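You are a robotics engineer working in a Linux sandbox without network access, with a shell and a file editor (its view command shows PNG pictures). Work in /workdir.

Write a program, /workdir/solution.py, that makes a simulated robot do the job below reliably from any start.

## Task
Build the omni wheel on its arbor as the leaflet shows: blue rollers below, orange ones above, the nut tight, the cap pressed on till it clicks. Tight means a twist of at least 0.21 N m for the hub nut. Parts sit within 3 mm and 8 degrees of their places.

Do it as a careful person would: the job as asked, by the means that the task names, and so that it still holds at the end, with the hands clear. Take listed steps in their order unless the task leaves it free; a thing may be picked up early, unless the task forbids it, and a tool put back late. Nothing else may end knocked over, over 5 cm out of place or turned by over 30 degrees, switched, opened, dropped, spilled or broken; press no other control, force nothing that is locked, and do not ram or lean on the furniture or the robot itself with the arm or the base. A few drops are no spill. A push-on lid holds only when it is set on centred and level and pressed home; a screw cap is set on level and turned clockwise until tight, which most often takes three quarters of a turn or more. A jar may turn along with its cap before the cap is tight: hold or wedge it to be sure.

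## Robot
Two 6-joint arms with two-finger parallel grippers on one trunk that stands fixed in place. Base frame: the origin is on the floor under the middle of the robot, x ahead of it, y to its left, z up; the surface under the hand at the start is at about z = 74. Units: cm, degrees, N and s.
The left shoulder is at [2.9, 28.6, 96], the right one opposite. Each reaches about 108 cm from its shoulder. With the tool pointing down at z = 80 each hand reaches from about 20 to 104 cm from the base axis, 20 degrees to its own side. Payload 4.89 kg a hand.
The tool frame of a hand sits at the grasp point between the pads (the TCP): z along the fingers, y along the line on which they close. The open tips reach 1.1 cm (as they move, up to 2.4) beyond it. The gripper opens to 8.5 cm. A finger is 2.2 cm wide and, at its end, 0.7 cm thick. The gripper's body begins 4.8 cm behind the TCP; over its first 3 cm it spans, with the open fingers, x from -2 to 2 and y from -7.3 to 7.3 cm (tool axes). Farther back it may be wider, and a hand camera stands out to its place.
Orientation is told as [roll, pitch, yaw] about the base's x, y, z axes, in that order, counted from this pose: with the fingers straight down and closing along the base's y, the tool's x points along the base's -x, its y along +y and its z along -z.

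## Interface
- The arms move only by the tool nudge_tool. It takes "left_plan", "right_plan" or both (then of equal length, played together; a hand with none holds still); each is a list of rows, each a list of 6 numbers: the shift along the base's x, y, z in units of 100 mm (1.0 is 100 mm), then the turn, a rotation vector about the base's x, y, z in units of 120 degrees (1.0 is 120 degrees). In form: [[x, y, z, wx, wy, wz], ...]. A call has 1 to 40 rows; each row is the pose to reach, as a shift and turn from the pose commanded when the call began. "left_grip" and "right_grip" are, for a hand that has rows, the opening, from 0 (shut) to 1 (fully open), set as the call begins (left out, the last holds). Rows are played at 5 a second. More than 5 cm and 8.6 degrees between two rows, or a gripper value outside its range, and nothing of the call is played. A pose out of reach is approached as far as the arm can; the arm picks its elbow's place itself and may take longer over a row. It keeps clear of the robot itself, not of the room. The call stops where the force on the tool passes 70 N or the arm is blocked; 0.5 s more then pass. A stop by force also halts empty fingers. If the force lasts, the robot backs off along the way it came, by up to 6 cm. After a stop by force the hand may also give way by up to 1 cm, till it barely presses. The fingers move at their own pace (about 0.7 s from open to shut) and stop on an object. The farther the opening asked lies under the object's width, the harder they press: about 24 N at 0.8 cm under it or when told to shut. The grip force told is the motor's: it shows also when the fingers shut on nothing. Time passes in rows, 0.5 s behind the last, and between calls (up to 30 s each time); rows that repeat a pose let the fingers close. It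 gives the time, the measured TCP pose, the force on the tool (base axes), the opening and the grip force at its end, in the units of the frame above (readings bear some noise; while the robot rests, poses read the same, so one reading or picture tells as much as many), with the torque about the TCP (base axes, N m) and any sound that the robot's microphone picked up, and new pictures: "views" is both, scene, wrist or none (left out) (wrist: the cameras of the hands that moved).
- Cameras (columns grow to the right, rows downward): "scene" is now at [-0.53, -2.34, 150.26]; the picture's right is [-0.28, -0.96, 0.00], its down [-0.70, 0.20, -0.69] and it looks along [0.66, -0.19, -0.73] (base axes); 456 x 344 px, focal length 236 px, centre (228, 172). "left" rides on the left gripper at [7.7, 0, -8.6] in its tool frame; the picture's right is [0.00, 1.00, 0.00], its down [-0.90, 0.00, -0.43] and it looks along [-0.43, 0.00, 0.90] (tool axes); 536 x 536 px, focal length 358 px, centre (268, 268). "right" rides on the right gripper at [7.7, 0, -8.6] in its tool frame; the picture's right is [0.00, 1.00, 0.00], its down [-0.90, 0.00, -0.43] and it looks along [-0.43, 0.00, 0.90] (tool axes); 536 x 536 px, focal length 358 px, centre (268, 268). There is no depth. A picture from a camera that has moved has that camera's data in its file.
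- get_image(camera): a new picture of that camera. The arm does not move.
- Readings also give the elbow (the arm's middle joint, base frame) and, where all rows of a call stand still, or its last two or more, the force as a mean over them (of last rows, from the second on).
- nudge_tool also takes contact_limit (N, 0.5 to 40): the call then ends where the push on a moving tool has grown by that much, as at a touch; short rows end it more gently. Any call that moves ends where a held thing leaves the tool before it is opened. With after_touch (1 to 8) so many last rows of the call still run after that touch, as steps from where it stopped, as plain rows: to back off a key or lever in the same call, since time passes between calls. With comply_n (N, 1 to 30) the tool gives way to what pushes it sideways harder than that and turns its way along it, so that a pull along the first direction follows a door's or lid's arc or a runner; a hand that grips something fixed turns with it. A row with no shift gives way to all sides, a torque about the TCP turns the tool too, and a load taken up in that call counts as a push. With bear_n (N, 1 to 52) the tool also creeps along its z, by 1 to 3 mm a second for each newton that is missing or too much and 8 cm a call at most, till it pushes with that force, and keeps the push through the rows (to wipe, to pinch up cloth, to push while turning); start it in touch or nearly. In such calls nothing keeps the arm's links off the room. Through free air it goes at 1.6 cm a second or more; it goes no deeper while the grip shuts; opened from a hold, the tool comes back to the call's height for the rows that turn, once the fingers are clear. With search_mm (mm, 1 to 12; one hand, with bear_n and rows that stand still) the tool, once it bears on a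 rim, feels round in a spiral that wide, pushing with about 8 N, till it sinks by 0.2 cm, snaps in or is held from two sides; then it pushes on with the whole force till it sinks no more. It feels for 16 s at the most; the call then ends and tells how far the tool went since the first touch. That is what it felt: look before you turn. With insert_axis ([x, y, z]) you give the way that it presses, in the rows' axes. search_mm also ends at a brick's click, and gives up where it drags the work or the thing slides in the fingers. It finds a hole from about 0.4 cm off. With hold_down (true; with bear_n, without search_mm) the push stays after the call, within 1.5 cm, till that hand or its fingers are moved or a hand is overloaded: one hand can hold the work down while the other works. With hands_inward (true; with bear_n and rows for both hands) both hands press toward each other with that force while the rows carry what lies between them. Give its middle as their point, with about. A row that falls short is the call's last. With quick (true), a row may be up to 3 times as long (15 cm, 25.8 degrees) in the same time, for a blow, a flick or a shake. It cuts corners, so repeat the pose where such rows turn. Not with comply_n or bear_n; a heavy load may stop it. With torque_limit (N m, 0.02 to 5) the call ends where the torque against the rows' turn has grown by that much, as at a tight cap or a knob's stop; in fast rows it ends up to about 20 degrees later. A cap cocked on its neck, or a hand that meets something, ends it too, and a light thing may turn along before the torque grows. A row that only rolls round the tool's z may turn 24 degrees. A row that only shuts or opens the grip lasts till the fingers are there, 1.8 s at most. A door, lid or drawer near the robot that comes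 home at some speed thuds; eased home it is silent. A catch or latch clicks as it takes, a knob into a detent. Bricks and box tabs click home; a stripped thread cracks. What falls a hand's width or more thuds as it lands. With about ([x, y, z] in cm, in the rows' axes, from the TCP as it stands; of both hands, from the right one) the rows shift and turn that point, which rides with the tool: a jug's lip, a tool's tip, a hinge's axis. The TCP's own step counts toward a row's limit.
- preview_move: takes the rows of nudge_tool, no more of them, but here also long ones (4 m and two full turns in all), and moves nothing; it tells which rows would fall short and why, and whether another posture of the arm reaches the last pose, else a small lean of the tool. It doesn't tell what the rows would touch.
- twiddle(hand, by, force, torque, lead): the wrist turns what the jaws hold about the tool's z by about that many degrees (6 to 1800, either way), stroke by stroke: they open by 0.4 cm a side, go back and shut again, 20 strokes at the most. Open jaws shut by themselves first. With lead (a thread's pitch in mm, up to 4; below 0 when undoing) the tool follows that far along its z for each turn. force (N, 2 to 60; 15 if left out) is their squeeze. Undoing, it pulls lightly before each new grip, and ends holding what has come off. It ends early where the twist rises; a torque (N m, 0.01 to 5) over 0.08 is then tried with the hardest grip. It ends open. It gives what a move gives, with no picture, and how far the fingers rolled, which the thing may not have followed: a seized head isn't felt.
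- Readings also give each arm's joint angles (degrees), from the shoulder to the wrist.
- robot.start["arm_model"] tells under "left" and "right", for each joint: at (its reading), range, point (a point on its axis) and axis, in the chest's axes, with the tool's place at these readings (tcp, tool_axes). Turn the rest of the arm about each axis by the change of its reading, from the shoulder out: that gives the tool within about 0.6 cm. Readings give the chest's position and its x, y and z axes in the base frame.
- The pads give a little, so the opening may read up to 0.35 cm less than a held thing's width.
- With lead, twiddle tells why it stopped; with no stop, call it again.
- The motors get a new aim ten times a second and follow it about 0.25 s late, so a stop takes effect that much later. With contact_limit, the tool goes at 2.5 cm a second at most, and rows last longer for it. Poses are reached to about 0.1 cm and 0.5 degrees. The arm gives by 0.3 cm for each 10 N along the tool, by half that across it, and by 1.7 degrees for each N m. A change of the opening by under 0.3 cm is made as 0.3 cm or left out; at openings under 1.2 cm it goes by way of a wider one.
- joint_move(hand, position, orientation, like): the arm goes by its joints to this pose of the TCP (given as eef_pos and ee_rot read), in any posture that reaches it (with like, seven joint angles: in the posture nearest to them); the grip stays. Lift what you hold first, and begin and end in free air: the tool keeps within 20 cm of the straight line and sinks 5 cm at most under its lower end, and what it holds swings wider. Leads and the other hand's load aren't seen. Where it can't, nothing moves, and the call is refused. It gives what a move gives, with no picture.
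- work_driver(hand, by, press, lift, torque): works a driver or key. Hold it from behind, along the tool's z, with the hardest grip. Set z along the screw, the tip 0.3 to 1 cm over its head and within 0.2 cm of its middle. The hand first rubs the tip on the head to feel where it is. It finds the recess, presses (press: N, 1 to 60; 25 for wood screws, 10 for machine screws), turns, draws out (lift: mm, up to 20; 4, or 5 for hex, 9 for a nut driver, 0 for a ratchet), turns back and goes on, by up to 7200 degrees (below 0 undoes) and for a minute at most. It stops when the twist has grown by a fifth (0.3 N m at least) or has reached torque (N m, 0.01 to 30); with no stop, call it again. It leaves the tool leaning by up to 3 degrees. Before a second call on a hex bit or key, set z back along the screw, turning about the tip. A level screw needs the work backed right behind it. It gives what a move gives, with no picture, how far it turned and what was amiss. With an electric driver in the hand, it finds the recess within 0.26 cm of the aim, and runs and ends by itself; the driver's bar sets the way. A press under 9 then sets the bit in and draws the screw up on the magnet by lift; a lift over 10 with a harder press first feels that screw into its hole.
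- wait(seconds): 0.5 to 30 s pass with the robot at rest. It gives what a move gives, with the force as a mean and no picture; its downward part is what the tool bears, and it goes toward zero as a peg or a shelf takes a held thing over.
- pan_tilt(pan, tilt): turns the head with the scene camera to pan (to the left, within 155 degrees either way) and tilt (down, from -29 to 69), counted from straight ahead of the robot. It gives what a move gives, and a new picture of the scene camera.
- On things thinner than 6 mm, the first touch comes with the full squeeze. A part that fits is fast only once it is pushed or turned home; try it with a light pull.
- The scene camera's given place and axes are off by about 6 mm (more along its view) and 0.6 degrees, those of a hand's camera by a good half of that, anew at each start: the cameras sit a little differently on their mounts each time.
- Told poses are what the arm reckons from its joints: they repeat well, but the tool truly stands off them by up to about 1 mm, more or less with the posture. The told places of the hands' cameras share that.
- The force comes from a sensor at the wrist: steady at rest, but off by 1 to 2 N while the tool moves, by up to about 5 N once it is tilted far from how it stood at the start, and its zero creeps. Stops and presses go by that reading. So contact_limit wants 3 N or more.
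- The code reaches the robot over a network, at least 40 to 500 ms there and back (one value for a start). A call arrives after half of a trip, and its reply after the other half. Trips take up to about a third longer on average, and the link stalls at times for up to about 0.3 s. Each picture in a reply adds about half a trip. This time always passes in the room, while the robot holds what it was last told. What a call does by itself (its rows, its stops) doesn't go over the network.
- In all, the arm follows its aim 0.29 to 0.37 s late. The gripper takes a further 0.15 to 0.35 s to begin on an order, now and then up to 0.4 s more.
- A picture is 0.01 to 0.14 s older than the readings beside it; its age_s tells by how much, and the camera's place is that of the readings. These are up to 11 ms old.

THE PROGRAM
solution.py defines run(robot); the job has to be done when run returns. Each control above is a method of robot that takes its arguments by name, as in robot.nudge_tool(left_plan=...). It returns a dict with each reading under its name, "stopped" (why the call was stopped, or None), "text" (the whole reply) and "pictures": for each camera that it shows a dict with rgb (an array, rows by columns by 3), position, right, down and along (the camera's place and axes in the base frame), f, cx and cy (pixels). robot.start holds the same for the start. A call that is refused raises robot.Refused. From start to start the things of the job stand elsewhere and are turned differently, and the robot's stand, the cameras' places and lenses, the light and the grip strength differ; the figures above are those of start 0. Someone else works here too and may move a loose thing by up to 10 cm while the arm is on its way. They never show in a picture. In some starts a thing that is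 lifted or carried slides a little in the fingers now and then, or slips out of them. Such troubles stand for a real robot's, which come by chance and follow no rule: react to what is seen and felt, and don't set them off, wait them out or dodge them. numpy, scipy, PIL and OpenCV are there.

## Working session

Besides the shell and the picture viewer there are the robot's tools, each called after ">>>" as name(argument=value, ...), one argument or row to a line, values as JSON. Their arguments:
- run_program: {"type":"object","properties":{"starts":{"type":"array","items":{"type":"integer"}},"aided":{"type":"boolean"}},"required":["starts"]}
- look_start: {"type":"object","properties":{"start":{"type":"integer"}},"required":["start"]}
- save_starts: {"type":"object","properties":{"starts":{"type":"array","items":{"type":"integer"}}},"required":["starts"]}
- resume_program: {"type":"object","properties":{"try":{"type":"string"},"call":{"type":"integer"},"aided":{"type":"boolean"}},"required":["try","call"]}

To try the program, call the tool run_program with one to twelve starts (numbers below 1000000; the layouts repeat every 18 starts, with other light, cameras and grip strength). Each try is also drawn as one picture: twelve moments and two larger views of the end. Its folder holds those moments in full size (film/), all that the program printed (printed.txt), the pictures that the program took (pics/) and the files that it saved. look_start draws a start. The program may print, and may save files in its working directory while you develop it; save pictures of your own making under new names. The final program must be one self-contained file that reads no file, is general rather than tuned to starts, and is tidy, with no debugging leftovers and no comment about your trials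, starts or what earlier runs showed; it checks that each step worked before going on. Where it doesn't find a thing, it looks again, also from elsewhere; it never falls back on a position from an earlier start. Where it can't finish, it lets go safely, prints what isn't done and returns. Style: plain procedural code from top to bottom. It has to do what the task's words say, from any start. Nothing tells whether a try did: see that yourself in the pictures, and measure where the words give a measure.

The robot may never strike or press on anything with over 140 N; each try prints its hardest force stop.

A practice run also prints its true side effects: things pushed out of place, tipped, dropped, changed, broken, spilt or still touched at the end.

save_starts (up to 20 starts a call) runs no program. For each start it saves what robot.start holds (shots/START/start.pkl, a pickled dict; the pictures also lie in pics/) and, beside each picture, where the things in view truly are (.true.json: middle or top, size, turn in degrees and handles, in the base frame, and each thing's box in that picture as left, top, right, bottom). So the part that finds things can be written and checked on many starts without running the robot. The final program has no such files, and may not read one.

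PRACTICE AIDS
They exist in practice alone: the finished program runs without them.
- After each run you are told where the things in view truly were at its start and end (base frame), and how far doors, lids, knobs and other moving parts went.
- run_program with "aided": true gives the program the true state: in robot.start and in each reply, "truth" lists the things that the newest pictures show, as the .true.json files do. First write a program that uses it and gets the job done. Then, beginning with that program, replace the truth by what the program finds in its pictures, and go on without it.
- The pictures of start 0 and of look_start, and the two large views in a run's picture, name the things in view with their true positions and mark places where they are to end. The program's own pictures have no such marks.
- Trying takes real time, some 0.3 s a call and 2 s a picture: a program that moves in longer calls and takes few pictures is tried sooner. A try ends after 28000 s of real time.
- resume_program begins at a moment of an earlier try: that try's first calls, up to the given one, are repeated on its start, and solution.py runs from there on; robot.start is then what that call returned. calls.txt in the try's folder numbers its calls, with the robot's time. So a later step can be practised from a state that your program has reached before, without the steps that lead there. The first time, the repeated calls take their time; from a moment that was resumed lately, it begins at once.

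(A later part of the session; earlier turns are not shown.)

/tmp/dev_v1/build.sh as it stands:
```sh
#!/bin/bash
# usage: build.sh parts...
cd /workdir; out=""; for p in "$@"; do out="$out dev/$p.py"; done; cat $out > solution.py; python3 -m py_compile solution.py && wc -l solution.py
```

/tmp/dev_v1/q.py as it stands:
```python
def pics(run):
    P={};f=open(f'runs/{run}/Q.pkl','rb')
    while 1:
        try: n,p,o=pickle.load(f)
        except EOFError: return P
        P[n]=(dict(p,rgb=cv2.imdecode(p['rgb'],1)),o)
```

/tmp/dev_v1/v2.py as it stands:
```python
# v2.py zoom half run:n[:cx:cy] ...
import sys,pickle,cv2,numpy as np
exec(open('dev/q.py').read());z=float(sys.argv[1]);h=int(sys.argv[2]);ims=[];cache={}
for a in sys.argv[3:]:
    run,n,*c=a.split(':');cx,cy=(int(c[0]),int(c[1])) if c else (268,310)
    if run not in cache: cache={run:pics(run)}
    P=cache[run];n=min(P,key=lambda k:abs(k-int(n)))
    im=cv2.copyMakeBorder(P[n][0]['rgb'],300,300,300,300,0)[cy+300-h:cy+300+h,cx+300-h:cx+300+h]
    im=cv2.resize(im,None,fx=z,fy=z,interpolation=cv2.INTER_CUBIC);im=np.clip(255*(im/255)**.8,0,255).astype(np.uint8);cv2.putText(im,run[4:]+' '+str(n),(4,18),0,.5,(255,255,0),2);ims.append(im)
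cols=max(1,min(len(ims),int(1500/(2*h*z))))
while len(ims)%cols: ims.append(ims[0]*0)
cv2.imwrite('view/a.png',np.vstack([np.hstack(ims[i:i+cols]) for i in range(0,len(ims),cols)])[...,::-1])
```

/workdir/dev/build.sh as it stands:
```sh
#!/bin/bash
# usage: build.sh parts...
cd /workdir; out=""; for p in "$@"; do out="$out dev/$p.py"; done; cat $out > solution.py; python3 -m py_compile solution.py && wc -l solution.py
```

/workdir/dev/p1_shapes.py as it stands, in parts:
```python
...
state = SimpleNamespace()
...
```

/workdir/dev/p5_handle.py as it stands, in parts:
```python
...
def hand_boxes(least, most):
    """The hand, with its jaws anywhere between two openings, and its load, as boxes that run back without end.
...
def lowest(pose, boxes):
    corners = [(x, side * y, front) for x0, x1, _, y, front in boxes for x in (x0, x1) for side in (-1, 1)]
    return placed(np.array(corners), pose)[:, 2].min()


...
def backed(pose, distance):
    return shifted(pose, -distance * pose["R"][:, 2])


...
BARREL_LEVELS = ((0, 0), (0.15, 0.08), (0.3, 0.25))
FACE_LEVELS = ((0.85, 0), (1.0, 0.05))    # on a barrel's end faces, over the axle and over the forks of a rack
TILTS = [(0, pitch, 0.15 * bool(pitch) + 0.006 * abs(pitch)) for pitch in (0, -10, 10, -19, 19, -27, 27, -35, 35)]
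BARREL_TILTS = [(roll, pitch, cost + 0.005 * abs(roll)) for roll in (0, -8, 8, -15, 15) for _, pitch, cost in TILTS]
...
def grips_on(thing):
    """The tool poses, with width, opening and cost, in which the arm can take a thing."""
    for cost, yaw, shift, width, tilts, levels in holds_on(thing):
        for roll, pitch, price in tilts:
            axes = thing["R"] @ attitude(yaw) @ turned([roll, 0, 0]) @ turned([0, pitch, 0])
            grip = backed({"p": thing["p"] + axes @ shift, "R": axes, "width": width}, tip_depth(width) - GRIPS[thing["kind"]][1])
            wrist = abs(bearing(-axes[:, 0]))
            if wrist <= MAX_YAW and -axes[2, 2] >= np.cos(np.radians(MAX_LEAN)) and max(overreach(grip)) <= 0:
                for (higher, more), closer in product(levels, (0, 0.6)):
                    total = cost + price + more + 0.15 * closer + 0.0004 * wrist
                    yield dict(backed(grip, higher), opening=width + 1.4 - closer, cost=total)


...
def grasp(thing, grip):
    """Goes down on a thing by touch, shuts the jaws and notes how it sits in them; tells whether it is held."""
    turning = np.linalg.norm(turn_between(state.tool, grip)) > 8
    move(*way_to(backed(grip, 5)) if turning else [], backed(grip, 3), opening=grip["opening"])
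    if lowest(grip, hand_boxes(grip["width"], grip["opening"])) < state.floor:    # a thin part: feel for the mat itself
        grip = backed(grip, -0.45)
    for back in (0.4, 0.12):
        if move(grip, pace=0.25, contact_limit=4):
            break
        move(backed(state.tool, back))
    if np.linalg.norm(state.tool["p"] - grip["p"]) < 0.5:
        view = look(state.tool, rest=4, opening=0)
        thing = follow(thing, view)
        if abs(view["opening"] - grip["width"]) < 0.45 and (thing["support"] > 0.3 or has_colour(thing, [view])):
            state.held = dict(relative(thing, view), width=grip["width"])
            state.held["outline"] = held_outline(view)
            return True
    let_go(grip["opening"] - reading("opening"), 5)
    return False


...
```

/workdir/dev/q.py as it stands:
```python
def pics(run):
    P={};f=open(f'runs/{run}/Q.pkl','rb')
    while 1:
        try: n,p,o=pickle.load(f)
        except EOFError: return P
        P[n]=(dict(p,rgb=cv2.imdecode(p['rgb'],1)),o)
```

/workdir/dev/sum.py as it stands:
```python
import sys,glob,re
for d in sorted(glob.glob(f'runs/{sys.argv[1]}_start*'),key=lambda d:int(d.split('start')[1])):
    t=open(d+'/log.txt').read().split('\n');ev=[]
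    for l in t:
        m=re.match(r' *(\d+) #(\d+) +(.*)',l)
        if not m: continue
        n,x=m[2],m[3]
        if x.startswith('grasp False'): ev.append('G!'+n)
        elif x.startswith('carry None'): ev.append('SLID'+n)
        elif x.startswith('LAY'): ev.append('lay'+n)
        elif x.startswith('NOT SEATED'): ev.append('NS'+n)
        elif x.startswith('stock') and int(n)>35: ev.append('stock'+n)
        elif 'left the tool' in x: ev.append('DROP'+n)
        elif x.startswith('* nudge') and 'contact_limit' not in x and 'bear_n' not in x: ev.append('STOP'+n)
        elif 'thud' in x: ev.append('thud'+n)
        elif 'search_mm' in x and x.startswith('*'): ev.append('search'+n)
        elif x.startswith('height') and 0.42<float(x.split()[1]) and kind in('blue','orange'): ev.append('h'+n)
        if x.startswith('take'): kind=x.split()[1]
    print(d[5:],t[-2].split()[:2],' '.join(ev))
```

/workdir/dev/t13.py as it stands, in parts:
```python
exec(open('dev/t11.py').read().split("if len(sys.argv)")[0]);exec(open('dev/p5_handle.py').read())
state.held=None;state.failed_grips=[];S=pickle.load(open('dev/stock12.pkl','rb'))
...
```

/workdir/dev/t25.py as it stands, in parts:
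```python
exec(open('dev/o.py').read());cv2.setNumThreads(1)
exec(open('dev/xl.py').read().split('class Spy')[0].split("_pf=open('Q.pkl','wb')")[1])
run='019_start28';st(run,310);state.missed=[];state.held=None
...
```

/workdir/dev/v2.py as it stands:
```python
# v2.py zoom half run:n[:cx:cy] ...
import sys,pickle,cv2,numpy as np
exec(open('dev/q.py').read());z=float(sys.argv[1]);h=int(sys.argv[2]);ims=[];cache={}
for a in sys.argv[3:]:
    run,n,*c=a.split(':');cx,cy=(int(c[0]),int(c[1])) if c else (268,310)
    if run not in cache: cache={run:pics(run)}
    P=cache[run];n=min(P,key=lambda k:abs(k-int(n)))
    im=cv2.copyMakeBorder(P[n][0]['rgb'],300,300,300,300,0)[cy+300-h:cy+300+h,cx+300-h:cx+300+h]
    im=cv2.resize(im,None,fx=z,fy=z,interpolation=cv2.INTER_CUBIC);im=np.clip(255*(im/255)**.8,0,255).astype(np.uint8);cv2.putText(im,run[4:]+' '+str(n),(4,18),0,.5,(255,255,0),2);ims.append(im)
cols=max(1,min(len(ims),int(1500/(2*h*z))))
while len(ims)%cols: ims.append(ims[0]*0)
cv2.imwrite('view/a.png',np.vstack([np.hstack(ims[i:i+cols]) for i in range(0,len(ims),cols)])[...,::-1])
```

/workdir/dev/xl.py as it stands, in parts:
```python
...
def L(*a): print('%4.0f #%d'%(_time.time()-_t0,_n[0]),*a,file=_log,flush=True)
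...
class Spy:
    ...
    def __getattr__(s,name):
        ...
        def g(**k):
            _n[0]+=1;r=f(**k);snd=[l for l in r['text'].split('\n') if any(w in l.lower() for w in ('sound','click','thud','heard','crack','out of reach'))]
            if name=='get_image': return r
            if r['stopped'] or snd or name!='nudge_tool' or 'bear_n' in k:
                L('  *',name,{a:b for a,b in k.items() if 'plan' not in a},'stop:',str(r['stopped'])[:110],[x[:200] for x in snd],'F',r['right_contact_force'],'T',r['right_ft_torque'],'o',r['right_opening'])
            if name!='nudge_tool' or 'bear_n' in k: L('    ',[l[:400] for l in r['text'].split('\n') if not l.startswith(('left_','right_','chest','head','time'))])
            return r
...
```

>>> run_program(
  starts=[48,46,55,52],
  aided=true,
)

```text
start 48: the program ran to its end; ended at 465 s after 196 calls; force stops 0; side effects: none; picture: runs/023_start48/film.png
truly, at the start (base frame, cm): middle carrier middle [80.6, 7.6, 75.2], turned 179.0 degrees; wheel cover middle [84.8, -41.7, 75.0], turned -164.0 degrees; blue roller middle [69.6, -25.1, 75.7], turned -63.0 degrees; blue roller middle [64.1, 2.5, 75.2], turned -147.0 degrees; blue roller middle [60.6, -5.3, 75.2], turned 47.0 degrees; blue roller middle [63.6, -21.2, 75.2], turned 123.0 degrees; blue roller middle [56.7, -24.5, 75.2], turned 131.0 degrees; orange roller middle [59.5, -41.0, 75.2], turned -175.0 degrees; orange roller middle [82.3, -7.3, 75.2], turned 123.0 degrees; orange roller middle [74.5, -44.4, 75.2], turned -68.0 degrees; orange roller middle [60.6, -30.9, 75.2], turned -91.0 degrees; orange roller middle [66.4, -52.8, 75.0], turned -7.0 degrees; hub washer middle [61.0, -12.5, 75.5], turned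 -90.0 degrees; hub nut middle [61.8, 4.2, 74.7], turned -143.0 degrees; hub cap middle [86.2, -28.8, 74.9], turned -4.0 degrees; blade fuse middle [73.5, 25.0, 75.9], turned -90.0 degrees
truly, at the end (base frame, cm): middle carrier middle [80.6, 7.6, 75.2], turned 179.0 degrees; blue roller middle [79.2, -1.4, 75.2], turned 0.0 degrees; blue roller middle [64.1, 2.5, 75.2], turned -147.0 degrees; blue roller middle [60.6, -5.3, 75.2], turned 47.0 degrees; orange roller middle [82.3, -7.3, 75.2], turned 123.0 degrees; hub washer middle [61.0, -12.5, 75.5], turned -90.0 degrees; hub nut middle [61.8, 4.2, 74.7], turned -143.0 degrees; cooling fan middle [63.5, 48.5, 77.0], turned -90.0 degrees; lower carrier middle [80.6, -19.5, 80.1], turned -90.0 degrees; network module middle [66.5, 31.5, 75.8], turned -90.0 degrees; processor module middle [73.0, 31.5, 75.8], turned -90.0 degrees; blade fuse middle [73.5, 25.0, 75.9], turned -90.0 degrees; plug-in relay middle [80.5, 31.5, 76.1], turned -90.0 degrees; blade fuse middle [80.5, 25.0, 75.9], turned -90.0 degrees; leaflet middle [107.8, -13.9, 87.3], turned -101.0 degrees; arming plug middle [87.5, 25.0, 76.6], turned -90.0 degrees

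start 46: the program ran to its end; ended at 579 s after 276 calls; force stops 0; side effects: none; picture: runs/023_start46/film.png
truly, at the start (base frame, cm): middle carrier middle [84.4, 5.4, 75.2], turned -83.0 degrees; wheel cover middle [79.4, -38.0, 75.0], turned 95.0 degrees; blue roller middle [68.1, 11.9, 75.2], turned 36.0 degrees; blue roller middle [74.3, -1.5, 75.2], turned -68.0 degrees; blue roller middle [61.6, -0.3, 75.2], turned -156.0 degrees; blue roller middle [68.2, 0.6, 75.7], turned -13.0 degrees; blue roller middle [74.2, 11.0, 75.2], turned -177.0 degrees; orange roller middle [63.2, -12.7, 75.2], turned -21.0 degrees; orange roller middle [75.0, -26.3, 75.2], turned -77.0 degrees; orange roller middle [60.8, -29.6, 75.2], turned -161.0 degrees; orange roller middle [89.8, -38.2, 75.2], turned 140.0 degrees; orange roller middle [59.2, -23.0, 75.2], turned 153.0 degrees; hub washer middle [61.0, -7.5, 75.5], turned -90.0 degrees; hub nut middle [80.2, -27.1, 74.7], turned 24.0 degrees; hub cap middle [70.2, -14.9, 74.9], turned -175.0 degrees; blade fuse middle [73.5, 30.0, 75.9], turned -90.0 degrees
truly, at the end (base frame, cm): middle carrier middle [84.4, 5.4, 75.2], turned -83.0 degrees; blue roller middle [68.1, 11.9, 75.2], turned 36.0 degrees; blue roller middle [74.3, -1.5, 75.2], turned -68.0 degrees; blue roller middle [61.6, -0.3, 75.2], turned -156.0 degrees; blue roller middle [80.9, -0.9, 75.2], turned 180.0 degrees; blue roller middle [74.2, 11.0, 75.2], turned -177.0 degrees; orange roller middle [63.2, -12.7, 75.2], turned -21.0 degrees; orange roller middle [76.0, -26.0, 75.2], turned -78.0 degrees; orange roller middle [59.2, -23.0, 75.2], turned 153.0 degrees; hub washer middle [61.0, -7.5, 75.5], turned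 -90.0 degrees; hub nut middle [80.2, -27.1, 74.7], turned 24.0 degrees; hub cap middle [70.2, -14.9, 74.9], turned -175.0 degrees; lower carrier middle [80.6, -14.5, 80.1], turned -90.0 degrees; leaflet middle [103.1, -6.9, 87.3], turned -91.0 degrees; network module middle [66.5, 36.5, 75.8], turned -90.0 degrees; cooling fan middle [63.5, 53.5, 77.0], turned -90.0 degrees

start 55: the program ran to its end; ended at 495 s after 246 calls; force stops 0; side effects: none; picture: runs/023_start55/film.png
truly, at the start (base frame, cm): middle carrier middle [83.1, -9.5, 75.2], turned -32.0 degrees; wheel cover middle [85.2, -49.7, 75.0], turned 179.0 degrees; blue roller middle [79.6, 1.8, 75.2], turned 34.0 degrees; blue roller middle [58.7, -10.3, 75.2], turned 97.0 degrees; blue roller middle [89.0, -34.7, 75.2], turned 138.0 degrees; blue roller middle [78.9, -34.9, 75.2], turned -172.0 degrees; blue roller middle [66.8, -53.1, 75.2], turned 137.0 degrees; orange roller middle [61.7, -23.8, 75.2], turned 146.0 degrees; orange roller middle [61.2, -33.2, 75.2], turned 111.0 degrees; orange roller middle [68.6, -28.3, 75.7], turned 144.0 degrees; orange roller middle [62.1, -47.1, 75.2], turned -37.0 degrees; orange roller middle [60.4, -41.6, 75.2], turned -2.0 degrees; hub washer middle [61.0, -17.5, 75.5], turned -90.0 degrees; hub nut middle [89.1, -22.1, 74.7], turned -7.0 degrees; hub cap middle [76.2, -41.4, 74.9], turned -105.0 degrees; blade fuse middle [73.5, 20.0, 75.9], turned -90.0 degrees
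truly, at the end (base frame, cm): middle carrier middle [83.1, -9.5, 75.2], turned -32.0 degrees; blue roller middle [79.6, 1.8, 75.2], turned 34.0 degrees; blue roller middle [58.7, -10.3, 75.2], turned 97.0 degrees; orange roller middle [61.7, -23.8, 75.2], turned 146.0 degrees; orange roller middle [61.2, -33.2, 75.2], turned 111.0 degrees; orange roller middle [79.4, -4.3, 75.4], turned 152.0 degrees; hub washer middle [61.0, -17.5, 75.5], turned -90.0 degrees; hub nut middle [89.1, -22.1, 74.7], turned -7.0 degrees; cooling fan middle [63.5, 43.5, 77.0], turned -90.0 degrees; lower carrier middle [80.6, -24.5, 80.1], turned -90.0 degrees; network module middle [66.5, 26.5, 75.8], turned -90.0 degrees; processor module middle [73.0, 26.5, 75.8], turned -90.0 degrees; stepper driver middle [66.5, 60.5, 76.1], turned -90.0 degrees; plug-in relay middle [80.5, 26.5, 76.1], turned -90.0 degrees; blade fuse middle [73.5, 20.0, 75.9], turned -90.0 degrees; blade fuse middle [80.5, 20.0, 75.9], turned -90.0 degrees

start 52: the program ran to its end; ended at 897 s after 392 calls; force stops 0; side effects: none; picture: runs/023_start52/film.png
truly, at the start (base frame, cm): middle carrier middle [75.2, -0.4, 75.2], turned 31.0 degrees; wheel cover middle [74.1, -30.6, 75.0], turned -19.0 degrees; blue roller middle [49.1, -16.1, 75.2], turned -23.0 degrees; blue roller middle [64.7, 8.8, 75.2], turned -99.0 degrees; blue roller middle [74.3, 12.5, 75.2], turned -22.0 degrees; blue roller middle [64.5, -0.7, 75.2], turned -96.0 degrees; blue roller middle [59.8, -13.2, 75.2], turned -169.0 degrees; orange roller middle [53.9, -36.4, 75.2], turned 140.0 degrees; orange roller middle [52.7, 4.7, 75.2], turned 141.0 degrees; orange roller middle [65.8, -41.2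, 75.2], turned -141.0 degrees; orange roller middle [56.5, -43.3, 75.2], turned 39.0 degrees; orange roller middle [58.7, -22.0, 75.7], turned -90.0 degrees; hub washer middle [51.0, -7.5, 75.5], turned -90.0 degrees; hub nut middle [48.8, -26.4, 74.7], turned -175.0 degrees; hub cap middle [48.4, -1.9, 74.9], turned -170.0 degrees; blade fuse middle [63.5, 30.0, 75.9], turned -90.0 degrees
truly, at the end (base frame, cm): middle carrier middle [75.2, -0.4, 75.2], turned 31.0 degrees; wheel cover middle [74.1, -30.6, 75.0], turned -19.0 degrees; blue roller middle [49.1, -16.1, 75.2], turned -23.0 degrees; blue roller middle [64.7, 8.8, 75.2], turned -99.0 degrees; blue roller middle [74.3, 12.5, 75.2], turned -22.0 degrees; blue roller middle [70.5, -1.0, 75.8], turned -176.0 degrees; blue roller middle [59.8, -13.2, 75.2], turned -169.0 degrees; orange roller middle [53.9, -36.4, 75.2], turned 140.0 degrees; orange roller middle [52.7, 4.7, 75.2], turned 141.0 degrees; orange roller middle [65.2, 2.6, 75.2], turned -148.0 degrees; hub washer middle [51.0, -7.5, 75.5], turned -90.0 degrees; hub nut middle [48.8, -26.4, 74.7], turned -175.0 degrees; hub cap middle [48.4, -1.9, 74.9], turned -170.0 degrees; lower carrier middle [70.6, -14.5, 80.1], turned -90.0 degrees; network module middle [56.5, 36.5, 75.8], turned -90.0 degrees; leaflet middle [97.9, -11.0, 87.3], turned -86.0 degrees
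```

```bash
cd /workdir; cat > dev/s10.py <<'E'
import sys,glob,re
for d in sorted(glob.glob(f'runs/{sys.argv[1]}_start*')):
    print('\n'+d);out=''
    for l in open(d+'/log.txt'):
        m=re.match(r' *(\d+) #(\d+) +(.*)',l);n,x=m[2],re.sub(' +',' ',m[3])
        if x.startswith('TRUTH'): print(out);out='#'+n+' '+' '.join(x.split()[3:])
        elif x.startswith('DROPPED'): out+=' '+x[8:]
        elif x.startswith('grasp'): 
            g=re.search(r'grasp (\w+).* o(\S+) m(\S+) c(\S+) open (\S+)',x);out+=' %s#%s(o%s m%s c%s →%s)'%(g[1][0],n,g[2],g[3],g[4],g[5])
        elif 'contact_limit' in x: out+=' t'
        elif x.startswith(('PICK','NONE','GAVE','UNF','UNCONF')): out+=' '+x[:14]
    print(out)
E
python3 dev/s10.py 023
```

```text
runs/023_start46
 T#38(o2.8 m-0.23 c0.53 →1.97) PICK 0 True wi
#42 [68.4, -31.1, 75.7] 44 -30.0 [-0.6 -3.3 1.5] T#56(o4.4 m-0.26 c0.32 →3.0) PICK 0 True wi
#60 [69.3, -0.2, 75.7] 45 -84.0 [0.3 0.6 1.5] T#74(o5.6 m0.15 c0.20 →4.2) PICK 0 True wi
#78 [68.9, 3.1, 75.7] 48 -127.0 [-0.1 3.9 1.5] F#94(o4.4 m-0.17 c0.37 →4.44) T#108(o5.0 m-0.40 c0.31 →4.2) PICK 1 True wi
#112 [68.7, 1.9, 75.7] 29 -146.0 [-0.3 2.7 1.5] T#126(o2.8 m-0.29 c0.42 →1.99) PICK 0 True wi
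#130 [69.0, -26.8, 75.7] 21 107.0 [0. 1. 1.5] F#146(o3.8 m-0.15 c0.45 →3.79) F#162(o4.4 m-0.30 c0.36 →4.39) F#178(o4.4 m-0.14 c0.36 →4.44) T#192(o3.8 m-0.07 c0.40 →3.0) PICK 3 True wi
#196 [69.6, -28.6, 75.7] 82 98.0 [ 0.6 -0.8 1.5] T#210(o3.8 m-0.09 c0.39 →3.0) PICK 0 True wi
#214 [70.4, -25.7, 75.7] 124 -175.0 [1.4 2.1 1.5] F#230(o3.8 m0.03 c0.47 →3.79) T#244(o3.4 m0.06 c0.17 →1.92) PICK 1 True wi
#248 [69.7, -6.9, 75.7] 163 101.0 [ 0.7 -6.1 1.5] T#262(o3.4 m-0.12 c0.30 →1.97) PICK 0 True wi t

runs/023_start48
 T#38(o4.4 m-0.18 c0.36 →3.01) PICK 0 True wi
#42 [69.0, -37.4, 75.7] 34 -72.0 [-0.1 -4.5 1.5] T#56(o4.4 m0.11 c0.31 →3.01) PICK 0 True wi
#60 [69.0, -32.7, 76.3] 38 -179.0 [-0.1 0.2 2.1] T#74(o3.4 m0.50 c0.00 →1.95) PICK 0 True wi
#78 [70.5, -8.6, 75.7] 73 -155.0 [ 1.4 -2.7 1.5] T#92(o4.4 m-0.02 c0.33 →3.01) PICK 0 True wi
#96 [69.0, -10.1, 75.9] 96 -32.0 [-0.1 -4.3 1.7] T#110(o3.4 m-0.20 c0.34 →1.92) PICK 0 True wi
#114 [68.8, -32.7, 75.7] 60 -52.0 [-0.3 0.2 1.5] T#128(o5.0 m-0.13 c0.35 →4.19) PICK 0 True wi
#132 [69.3, -0.1, 75.7] 70 -131.0 [0.2 5.7 1.4] T#146(o4.4 m-0.58 c0.63 →3.01) PICK 0 True wi
#150 [68.6, -32.6, 75.7] 12 -106.0 [-0.5 0.3 1.5] T#164(o5.0 m0.04 c0.30 →4.15) PICK 0 True wi
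#168 [68.5, -1.0, 75.7] 11 -87.0 [-0.6 4.8 1.4] T#182(o5.6 m0.09 c0.36 →4.19) PICK 0 True wi t

runs/023_start52
 T#38(o5.6 m0.17 c0.24 →4.2) PICK 0 True wi
#42 [58.8, -29.1, 75.7] 18 -133.0 [-0.2 -1.2 1.5] F#58(o4.4 m-0.20 c0.37 →4.37) F#74(o3.8 m-0.12 c0.46 →3.79) T#88(o4.4 m-0.31 c0.63 →3.0) PICK 2 True wi
#92 [58.9, -7.6, 75.7] 53 -41.0 [-0.1 -6.7 1.5] T#106(o2.8 m-0.46 c0.59 →1.97) PICK 0 True wi
#110 [59.5, -34.8, 75.7] 78 -26.0 [ 0.5 -6.9 1.5] T#124(o4.4 m-0.34 c0.38 →3.0) PICK 0 False w F#141(o4.4 m0.03 c0.36 →4.37) T#155(o4.4 m-0.23 c0.36 →3.0) PICK 2 True wi
#159 [59.8, -30.6, 75.7] 45 -156.0 [ 0.8 -2.7 1.5] F#175(o3.8 m-0.36 c0.42 →3.79) T#189(o4.4 m0.17 c0.33 →3.0) PICK 1 True wi
#193 [58.7, 0.5, 75.7] 45 -51.0 [-0.3 1.4 1.5] F#209(o4.4 m-0.19 c0.37 →4.39) t t F#226(o3.4 m-1.02 c0.02 →3.41) t t F#243(o3.4 m-1.27 c0.02 →3.41) T#257(o3.8 m-0.88 c0.67 →3.0) PICK 3 True wi
#261 [58.2, -26.4, 75.7] 82 173.0 [-0.8 1.5 1.5] T#275(o3.4 m-0.04 c0.23 →1.97) PICK 0 True wi
#279 [58.7, -3.5, 75.7] 45 -126.0 [-0.3 -2.6 1.5] t t F#298(o2.8 m-0.31 c0.36 →2.81) T#312(o2.8 m-0.54 c0.60 →1.92) PICK 1 True wi
#316 [61.0, 1.0, 75.7] 37 -146.0 [2. 1.9 1.5] F#332(o4.4 m-0.08 c0.37 →4.37) F#348(o3.8 m-0.07 c0.46 →3.79) F#364(o3.8 m-0.21 c0.46 →3.79) T#378(o3.4 m0.40 c0.07 →1.87) PICK 3 True wi t

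runs/023_start55
 F#40(o4.4 m-0.19 c0.37 →4.36) F#56(o4.4 m-0.34 c0.37 →4.45) T#70(o3.4 m-0.82 c0.89 →1.96) PICK 2 True wi
#74 [67.3, -8.4, 75.7] 49 -172.0 [-1.7 2.5 1.4] T#88(o4.4 m0.17 c0.33 →3.0) PICK 0 True wi
#92 [68.8, -44.7, 75.7] 129 170.0 [-0.3 -6.8 1.4] T#106(o3.4 m0.03 c0.00 →1.96) PICK 0 True wi
#110 [68.6, -6.8, 75.7] 173 92.0 [-0.4 4.1 1.5] T#124(o4.4 m0.20 c0.30 →3.0) PICK 0 True wi
#128 [69.3, -32.9, 75.7] 113 59.0 [0.3 5. 1.4] T#142(o4.4 m-0.19 c0.36 →3.0) PICK 0 True wi
#146 [68.5, -43.0, 75.7] 128 100.0 [-0.5 -5.1 1.4] T#160(o5.6 m0.05 c0.20 →4.2) PICK 0 True wi
#164 [69.2, -13.2, 75.7] 134 -155.0 [ 0.2 -2.3 1.5] T#178(o2.8 m-0.30 c0.36 →1.96) PICK 0 True wi
#182 [69.5, -31.3, 75.7] 82 -167.0 [0.5 6.6 1.4] t T#198(o3.4 m-0.46 c0.53 →1.96) PICK 0 True wi
#202 [68.5, -5.4, 75.7] 161 104.0 [-0.5 5.5 1.5] F#218(o4.4 m-0.26 c0.36 →4.45) T#232(o4.4 m0.10 c0.31 →3.0) PICK 1 True wi t
```

```bash
cd /workdir; for r in runs/023*; do grep -h "grasp .* o\(4.4\|3.8\)" $r/log.txt | python3 -c "
import sys,re,numpy as np
for l in sys.stdin:
    m=re.search(r'grasp (\w+) \[(.*?)\] yaw (\S+) lean \[(.*?)\] o(\S+) m(\S+) c(\S+)',l)
    p=np.array(m[2].split(),float);le=np.linalg.norm(np.array(m[4].split(),float))
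    print('%s %.2f(%d)'%(m[1][0],p[2]-2.373*np.cos(np.radians(le))-75.73,le),end='  ')
print()
"; done; python3 dev/v2.py 3 70 023_start46:90 023_start46:92 023_start46:54 023_start52:330 023_start52:346 023_start52:362
```

```text
T 0.30(2)  F 0.48(1)  F 0.45(7)  F 0.40(7)  F 0.49(5)  T 0.28(4)  T 0.29(0)  F 0.49(7)  
T 0.50(1)  T 0.39(4)  T 0.47(3)  T 0.53(20)  
F 0.54(1)  F 0.53(5)  T 0.42(19)  T 0.47(3)  F 0.52(5)  T 0.43(4)  F 0.38(5)  T 0.35(3)  F 0.55(1)  T 0.50(10)  F 0.54(0)  F -0.00(0)  F -0.00(0)  
F 0.52(1)  F 0.59(1)  T 0.40(2)  T 0.37(6)  T 0.46(2)  F 0.55(2)  T 0.33(4)  
```

View /workdir/view/a.png

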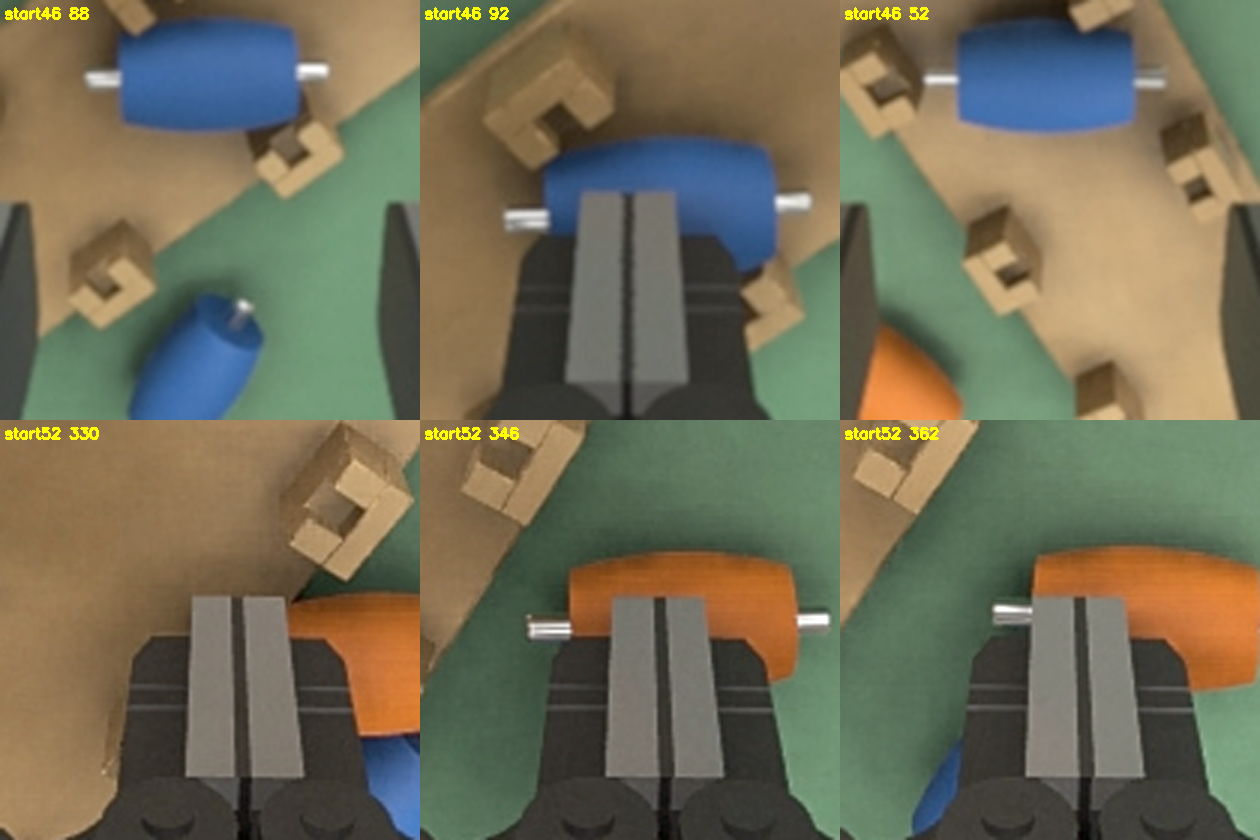

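```bash
cd /workdir; python3 - <<'E'
s=open('dev/p5_handle.py').read()
s=s.replace('''FACE_LEVELS = ((0.85, 0), (1.0, 0.05))    # on a barrel's end faces, over the axle and over the forks of a rack
''','''FACE_LEVELS = ((1.0, 0), (1.15, 0.15))    # on a barrel's end faces, over the forks of a rack
HIGHEST = 0.75         # a grip that is planned higher up than this is lowered by touch
''')
s=s.replace('''opening=width + 1.4 - closer, cost=total)''','''opening=width + 1.4 - closer, cost=total, sink=max(0, higher - HIGHEST))''')
s=s.replace('''    if lowest(grip, hand_boxes(grip["width"], grip["opening"])) < state.floor:    # a thin part: feel for the mat itself
        grip = backed(grip, -0.45)
''','''    thin = lowest(grip, hand_boxes(grip["width"], grip["opening"])) < state.floor
    grip = backed(grip, -0.45 if thin else -grip["sink"])
''')
s=s.replace('''    """Goes down on a thing by touch, shuts the jaws and notes how it sits in them; tells whether it is held."""''','''    """Goes down on a thing by touch (on a thin one right to the mat), shuts the jaws and tells whether it is held."""''')
open('dev/p5_handle.py','w').write(s)
E
dev/build.sh p1_shapes p2_vision p3_motion p4_survey p5_handle p6_build xc xl x10
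```

```text
1319 solution.py
```

>>> run_program(
  starts=[52,55],
  aided=true,
)

```text
start 52: the program ran to its end; ended at 581 s after 265 calls; force stops 0; side effects: none; picture: runs/024_start52/film.png
truly, at the start (base frame, cm): middle carrier middle [75.2, -0.4, 75.2], turned 31.0 degrees; wheel cover middle [74.1, -30.6, 75.0], turned -19.0 degrees; blue roller middle [49.1, -16.1, 75.2], turned -23.0 degrees; blue roller middle [64.7, 8.8, 75.2], turned -99.0 degrees; blue roller middle [74.3, 12.5, 75.2], turned -22.0 degrees; blue roller middle [64.5, -0.7, 75.2], turned -96.0 degrees; blue roller middle [59.8, -13.2, 75.2], turned -169.0 degrees; orange roller middle [53.9, -36.4, 75.2], turned 140.0 degrees; orange roller middle [52.7, 4.7, 75.2], turned 141.0 degrees; orange roller middle [65.8, -41.2, 75.2], turned -141.0 degrees; orange roller middle [56.5, -43.3, 75.2], turned 39.0 degrees; orange roller middle [58.7, -22.0, 75.7], turned -90.0 degrees; hub washer middle [51.0, -7.5, 75.5], turned -90.0 degrees; hub nut middle [48.8, -26.4, 74.7], turned -175.0 degrees; hub cap middle [48.4, -1.9, 74.9], turned -170.0 degrees; blade fuse middle [63.5, 30.0, 75.9], turned -90.0 degrees
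truly, at the end (base frame, cm): middle carrier middle [75.5, -0.5, 75.2], turned 31.0 degrees; wheel cover middle [74.1, -30.6, 75.0], turned -19.0 degrees; blue roller middle [49.1, -16.1, 75.2], turned -23.0 degrees; blue roller middle [64.7, 8.8, 75.2], turned -99.0 degrees; blue roller middle [74.3, 12.5, 75.2], turned -22.0 degrees; blue roller middle [56.7, -17.3, 75.7], turned 7.0 degrees; blue roller middle [60.3, -16.1, 75.2], turned -174.0 degrees; orange roller middle [58.5, -22.9, 76.3], turned 26.0 degrees; orange roller middle [67.6, 2.0, 75.2], turned -4.0 degrees; hub washer middle [51.0, -7.5, 75.5], turned -90.0 degrees; hub nut middle [48.8, -26.4, 74.7], turned -175.0 degrees; hub cap middle [48.4, -1.9, 74.9], turned -170.0 degrees; lower carrier middle [70.6, -14.5, 80.1], turned -90.0 degrees; network module middle [56.5, 36.5, 75.8], turned -90.0 degrees; cooling fan middle [53.5, 53.5, 77.0], turned -90.0 degrees; processor module middle [63.0, 36.5, 75.8], turned -90.0 degrees

start 55: the program ran to its end; ended at 422 s after 206 calls; force stops 0; side effects: none; picture: runs/024_start55/film.png
truly, at the start (base frame, cm): middle carrier middle [83.1, -9.5, 75.2], turned -32.0 degrees; wheel cover middle [85.2, -49.7, 75.0], turned 179.0 degrees; blue roller middle [79.6, 1.8, 75.2], turned 34.0 degrees; blue roller middle [58.7, -10.3, 75.2], turned 97.0 degrees; blue roller middle [89.0, -34.7, 75.2], turned 138.0 degrees; blue roller middle [78.9, -34.9, 75.2], turned -172.0 degrees; blue roller middle [66.8, -53.1, 75.2], turned 137.0 degrees; orange roller middle [61.7, -23.8, 75.2], turned 146.0 degrees; orange roller middle [61.2, -33.2, 75.2], turned 111.0 degrees; orange roller middle [68.6, -28.3, 75.7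], turned 144.0 degrees; orange roller middle [62.1, -47.1, 75.2], turned -37.0 degrees; orange roller middle [60.4, -41.6, 75.2], turned -2.0 degrees; hub washer middle [61.0, -17.5, 75.5], turned -90.0 degrees; hub nut middle [89.1, -22.1, 74.7], turned -7.0 degrees; hub cap middle [76.2, -41.4, 74.9], turned -105.0 degrees; blade fuse middle [73.5, 20.0, 75.9], turned -90.0 degrees
truly, at the end (base frame, cm): middle carrier middle [83.2, -9.7, 75.2], turned -29.0 degrees; blue roller middle [79.6, 1.8, 75.2], turned 34.0 degrees; blue roller middle [77.5, -5.6, 75.2], turned 1.0 degrees; orange roller middle [61.7, -23.8, 75.2], turned 146.0 degrees; orange roller middle [61.2, -33.2, 75.2], turned 111.0 degrees; orange roller middle [68.4, -18.4, 75.7], turned 97.0 degrees; hub washer middle [61.0, -17.5, 75.5], turned -90.0 degrees; hub nut middle [89.1, -22.1, 74.7], turned -7.0 degrees; cooling fan middle [63.5, 43.5, 77.0], turned -90.0 degrees; lower carrier middle [80.6, -24.5, 80.1], turned -90.0 degrees; network module middle [66.5, 26.5, 75.8], turned -90.0 degrees; processor module middle [73.0, 26.5, 75.8], turned -90.0 degrees; stepper driver middle [66.5, 60.5, 76.1], turned -90.0 degrees; blade fuse middle [80.5, 20.0, 75.9], turned -90.0 degrees; blade fuse middle [73.5, 20.0, 75.9], turned -90.0 degrees; plug-in relay middle [80.5, 26.5, 76.1], turned -90.0 degrees
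```

```bash
cd /workdir; python3 dev/s10.py 024
```

```text
runs/024_start52
 T#38(o5.6 m0.16 c0.24 →4.2) PICK 0 True wi
#42 [58.6, -28.9, 75.7] 11 -89.0 [-0.4 -1. 1.5] T#56(o5.6 m0.19 c0.24 →4.2) PICK 0 True wi
#60 [64.5, -0.7, 75.2] 0 -96.0 [5.5 0.2 1. ] T#74(o5.6 m0.30 c0.20 →4.2) PICK 0 True wi
#78 [58.6, -35.2, 75.7] 18 -96.0 [-0.4 -7.3 1.5] T#92(o4.4 m-0.15 c0.30 →3.0) PICK 0 True wi
#96 [60.0, -30.5, 75.7] 17 -157.0 [ 1. -2.6 1.5] T#110(o4.4 m-0.16 c0.33 →3.0) PICK 0 True wi
#114 [52.7, 4.7, 75.2] 0 141.0 [-6.3 5.6 0.9] T#128(o3.4 m0.48 c0.02 →1.92) PICK 0 True wi
#132 [58.5, -25.4, 75.7] 15 -135.0 [-0.5 2.5 1.5] t t F#149(o3.4 m-1.02 c0.02 →3.43) F#165(o4.4 m-0.37 c0.47 →4.39) t t F#182(o3.4 m-1.09 c0.09 →3.41) t t F#201(o3.8 m-0.76 c0.56 →3.79) T#215(o2.8 m-0.54 c0.59 →1.92) PICK 4 True wi
#219 [58.8, -3.8, 75.7] 139 -126.0 [-0.2 -2.9 1.5] T#233(o2.8 m-0.88 c1.00 →1.92) PICK 0 True wi
#237 [60.6, 1.1, 75.7] 131 -147.0 [1.6 2. 1.5] T#251(o4.4 m0.03 c0.32 →3.0) PICK 0 True wi t

runs/024_start55
 T#38(o4.4 m-0.18 c0.32 →3.0) PICK 0 True wi
#42 [58.7, -10.3, 75.2] 0 97.0 [-10.3 0.6 0.8] UNCONFIRMED bl T#66(o3.4 m0.49 c0.01 →1.92) PICK 1 True wi
#70 [68.8, -43.3, 75.7] 18 89.0 [-0.2 -5.4 1.4] T#84(o5.6 m0.06 c0.20 →4.2) PICK 0 True wi
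#88 [69.4, -6.6, 76.2] 37 6.0 [0.4 4.3 1.9] T#102(o3.4 m0.40 c0.08 →2.0) PICK 0 True wi
#106 [68.9, -31.3, 75.7] 45 -39.0 [-0.1 6.6 1.4] T#120(o2.8 m-0.38 c0.46 →1.96) PICK 0 True wi
#124 [69.1, -40.2, 75.7] 129 -42.0 [ 0.1 -2.3 1.4] T#138(o2.8 m-0.40 c0.59 →1.92) PICK 0 True wi
#142 [69.6, -12.4, 75.7] 115 82.0 [ 0.6 -1.5 1.4] T#156(o2.8 m-0.16 c0.35 →1.96) PICK 0 True wi
#160 [69.1, -30.5, 75.7] 105 12.0 [0.1 7.4 1.4] T#174(o3.4 m0.08 c0.00 →1.92) PICK 0 True wi
#178 [69.7, -4.3, 75.7] 104 -81.0 [0.7 6.6 1.4] T#192(o3.4 m0.13 c0.03 →1.92) PICK 0 True wi t
```

```bash
cd /workdir; python3 - <<'E'
s=open('dev/sum.py').read()
s=s.replace("""        if x.startswith('grasp False')""","""        if x.startswith('*') and 'heard' in x: ev.append(re.search(r"heard: ([a-z, ]*)",x)[1].upper()+n)
        if x.startswith('grasp False')""").replace("        elif 'thud' in x: ev.append('thud'+n)\n","").replace("and 'bear_n' not in x: ev","and 'bear_n' not in x and 'stop: None' not in x: ev")
open('dev/sum.py','w').write(s)
s=open('dev/xl.py').read()
s=s.replace("if name=='get_image': return r","if name=='get_image' and not snd: return r\n            if name=='get_image': L('  * get_image',snd);return r")
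open('dev/xl.py','w').write(s)
E
dev/build.sh p1_shapes p2_vision p3_motion p4_survey p5_handle p6_build xc xl
```

```text
1287 solution.py
```

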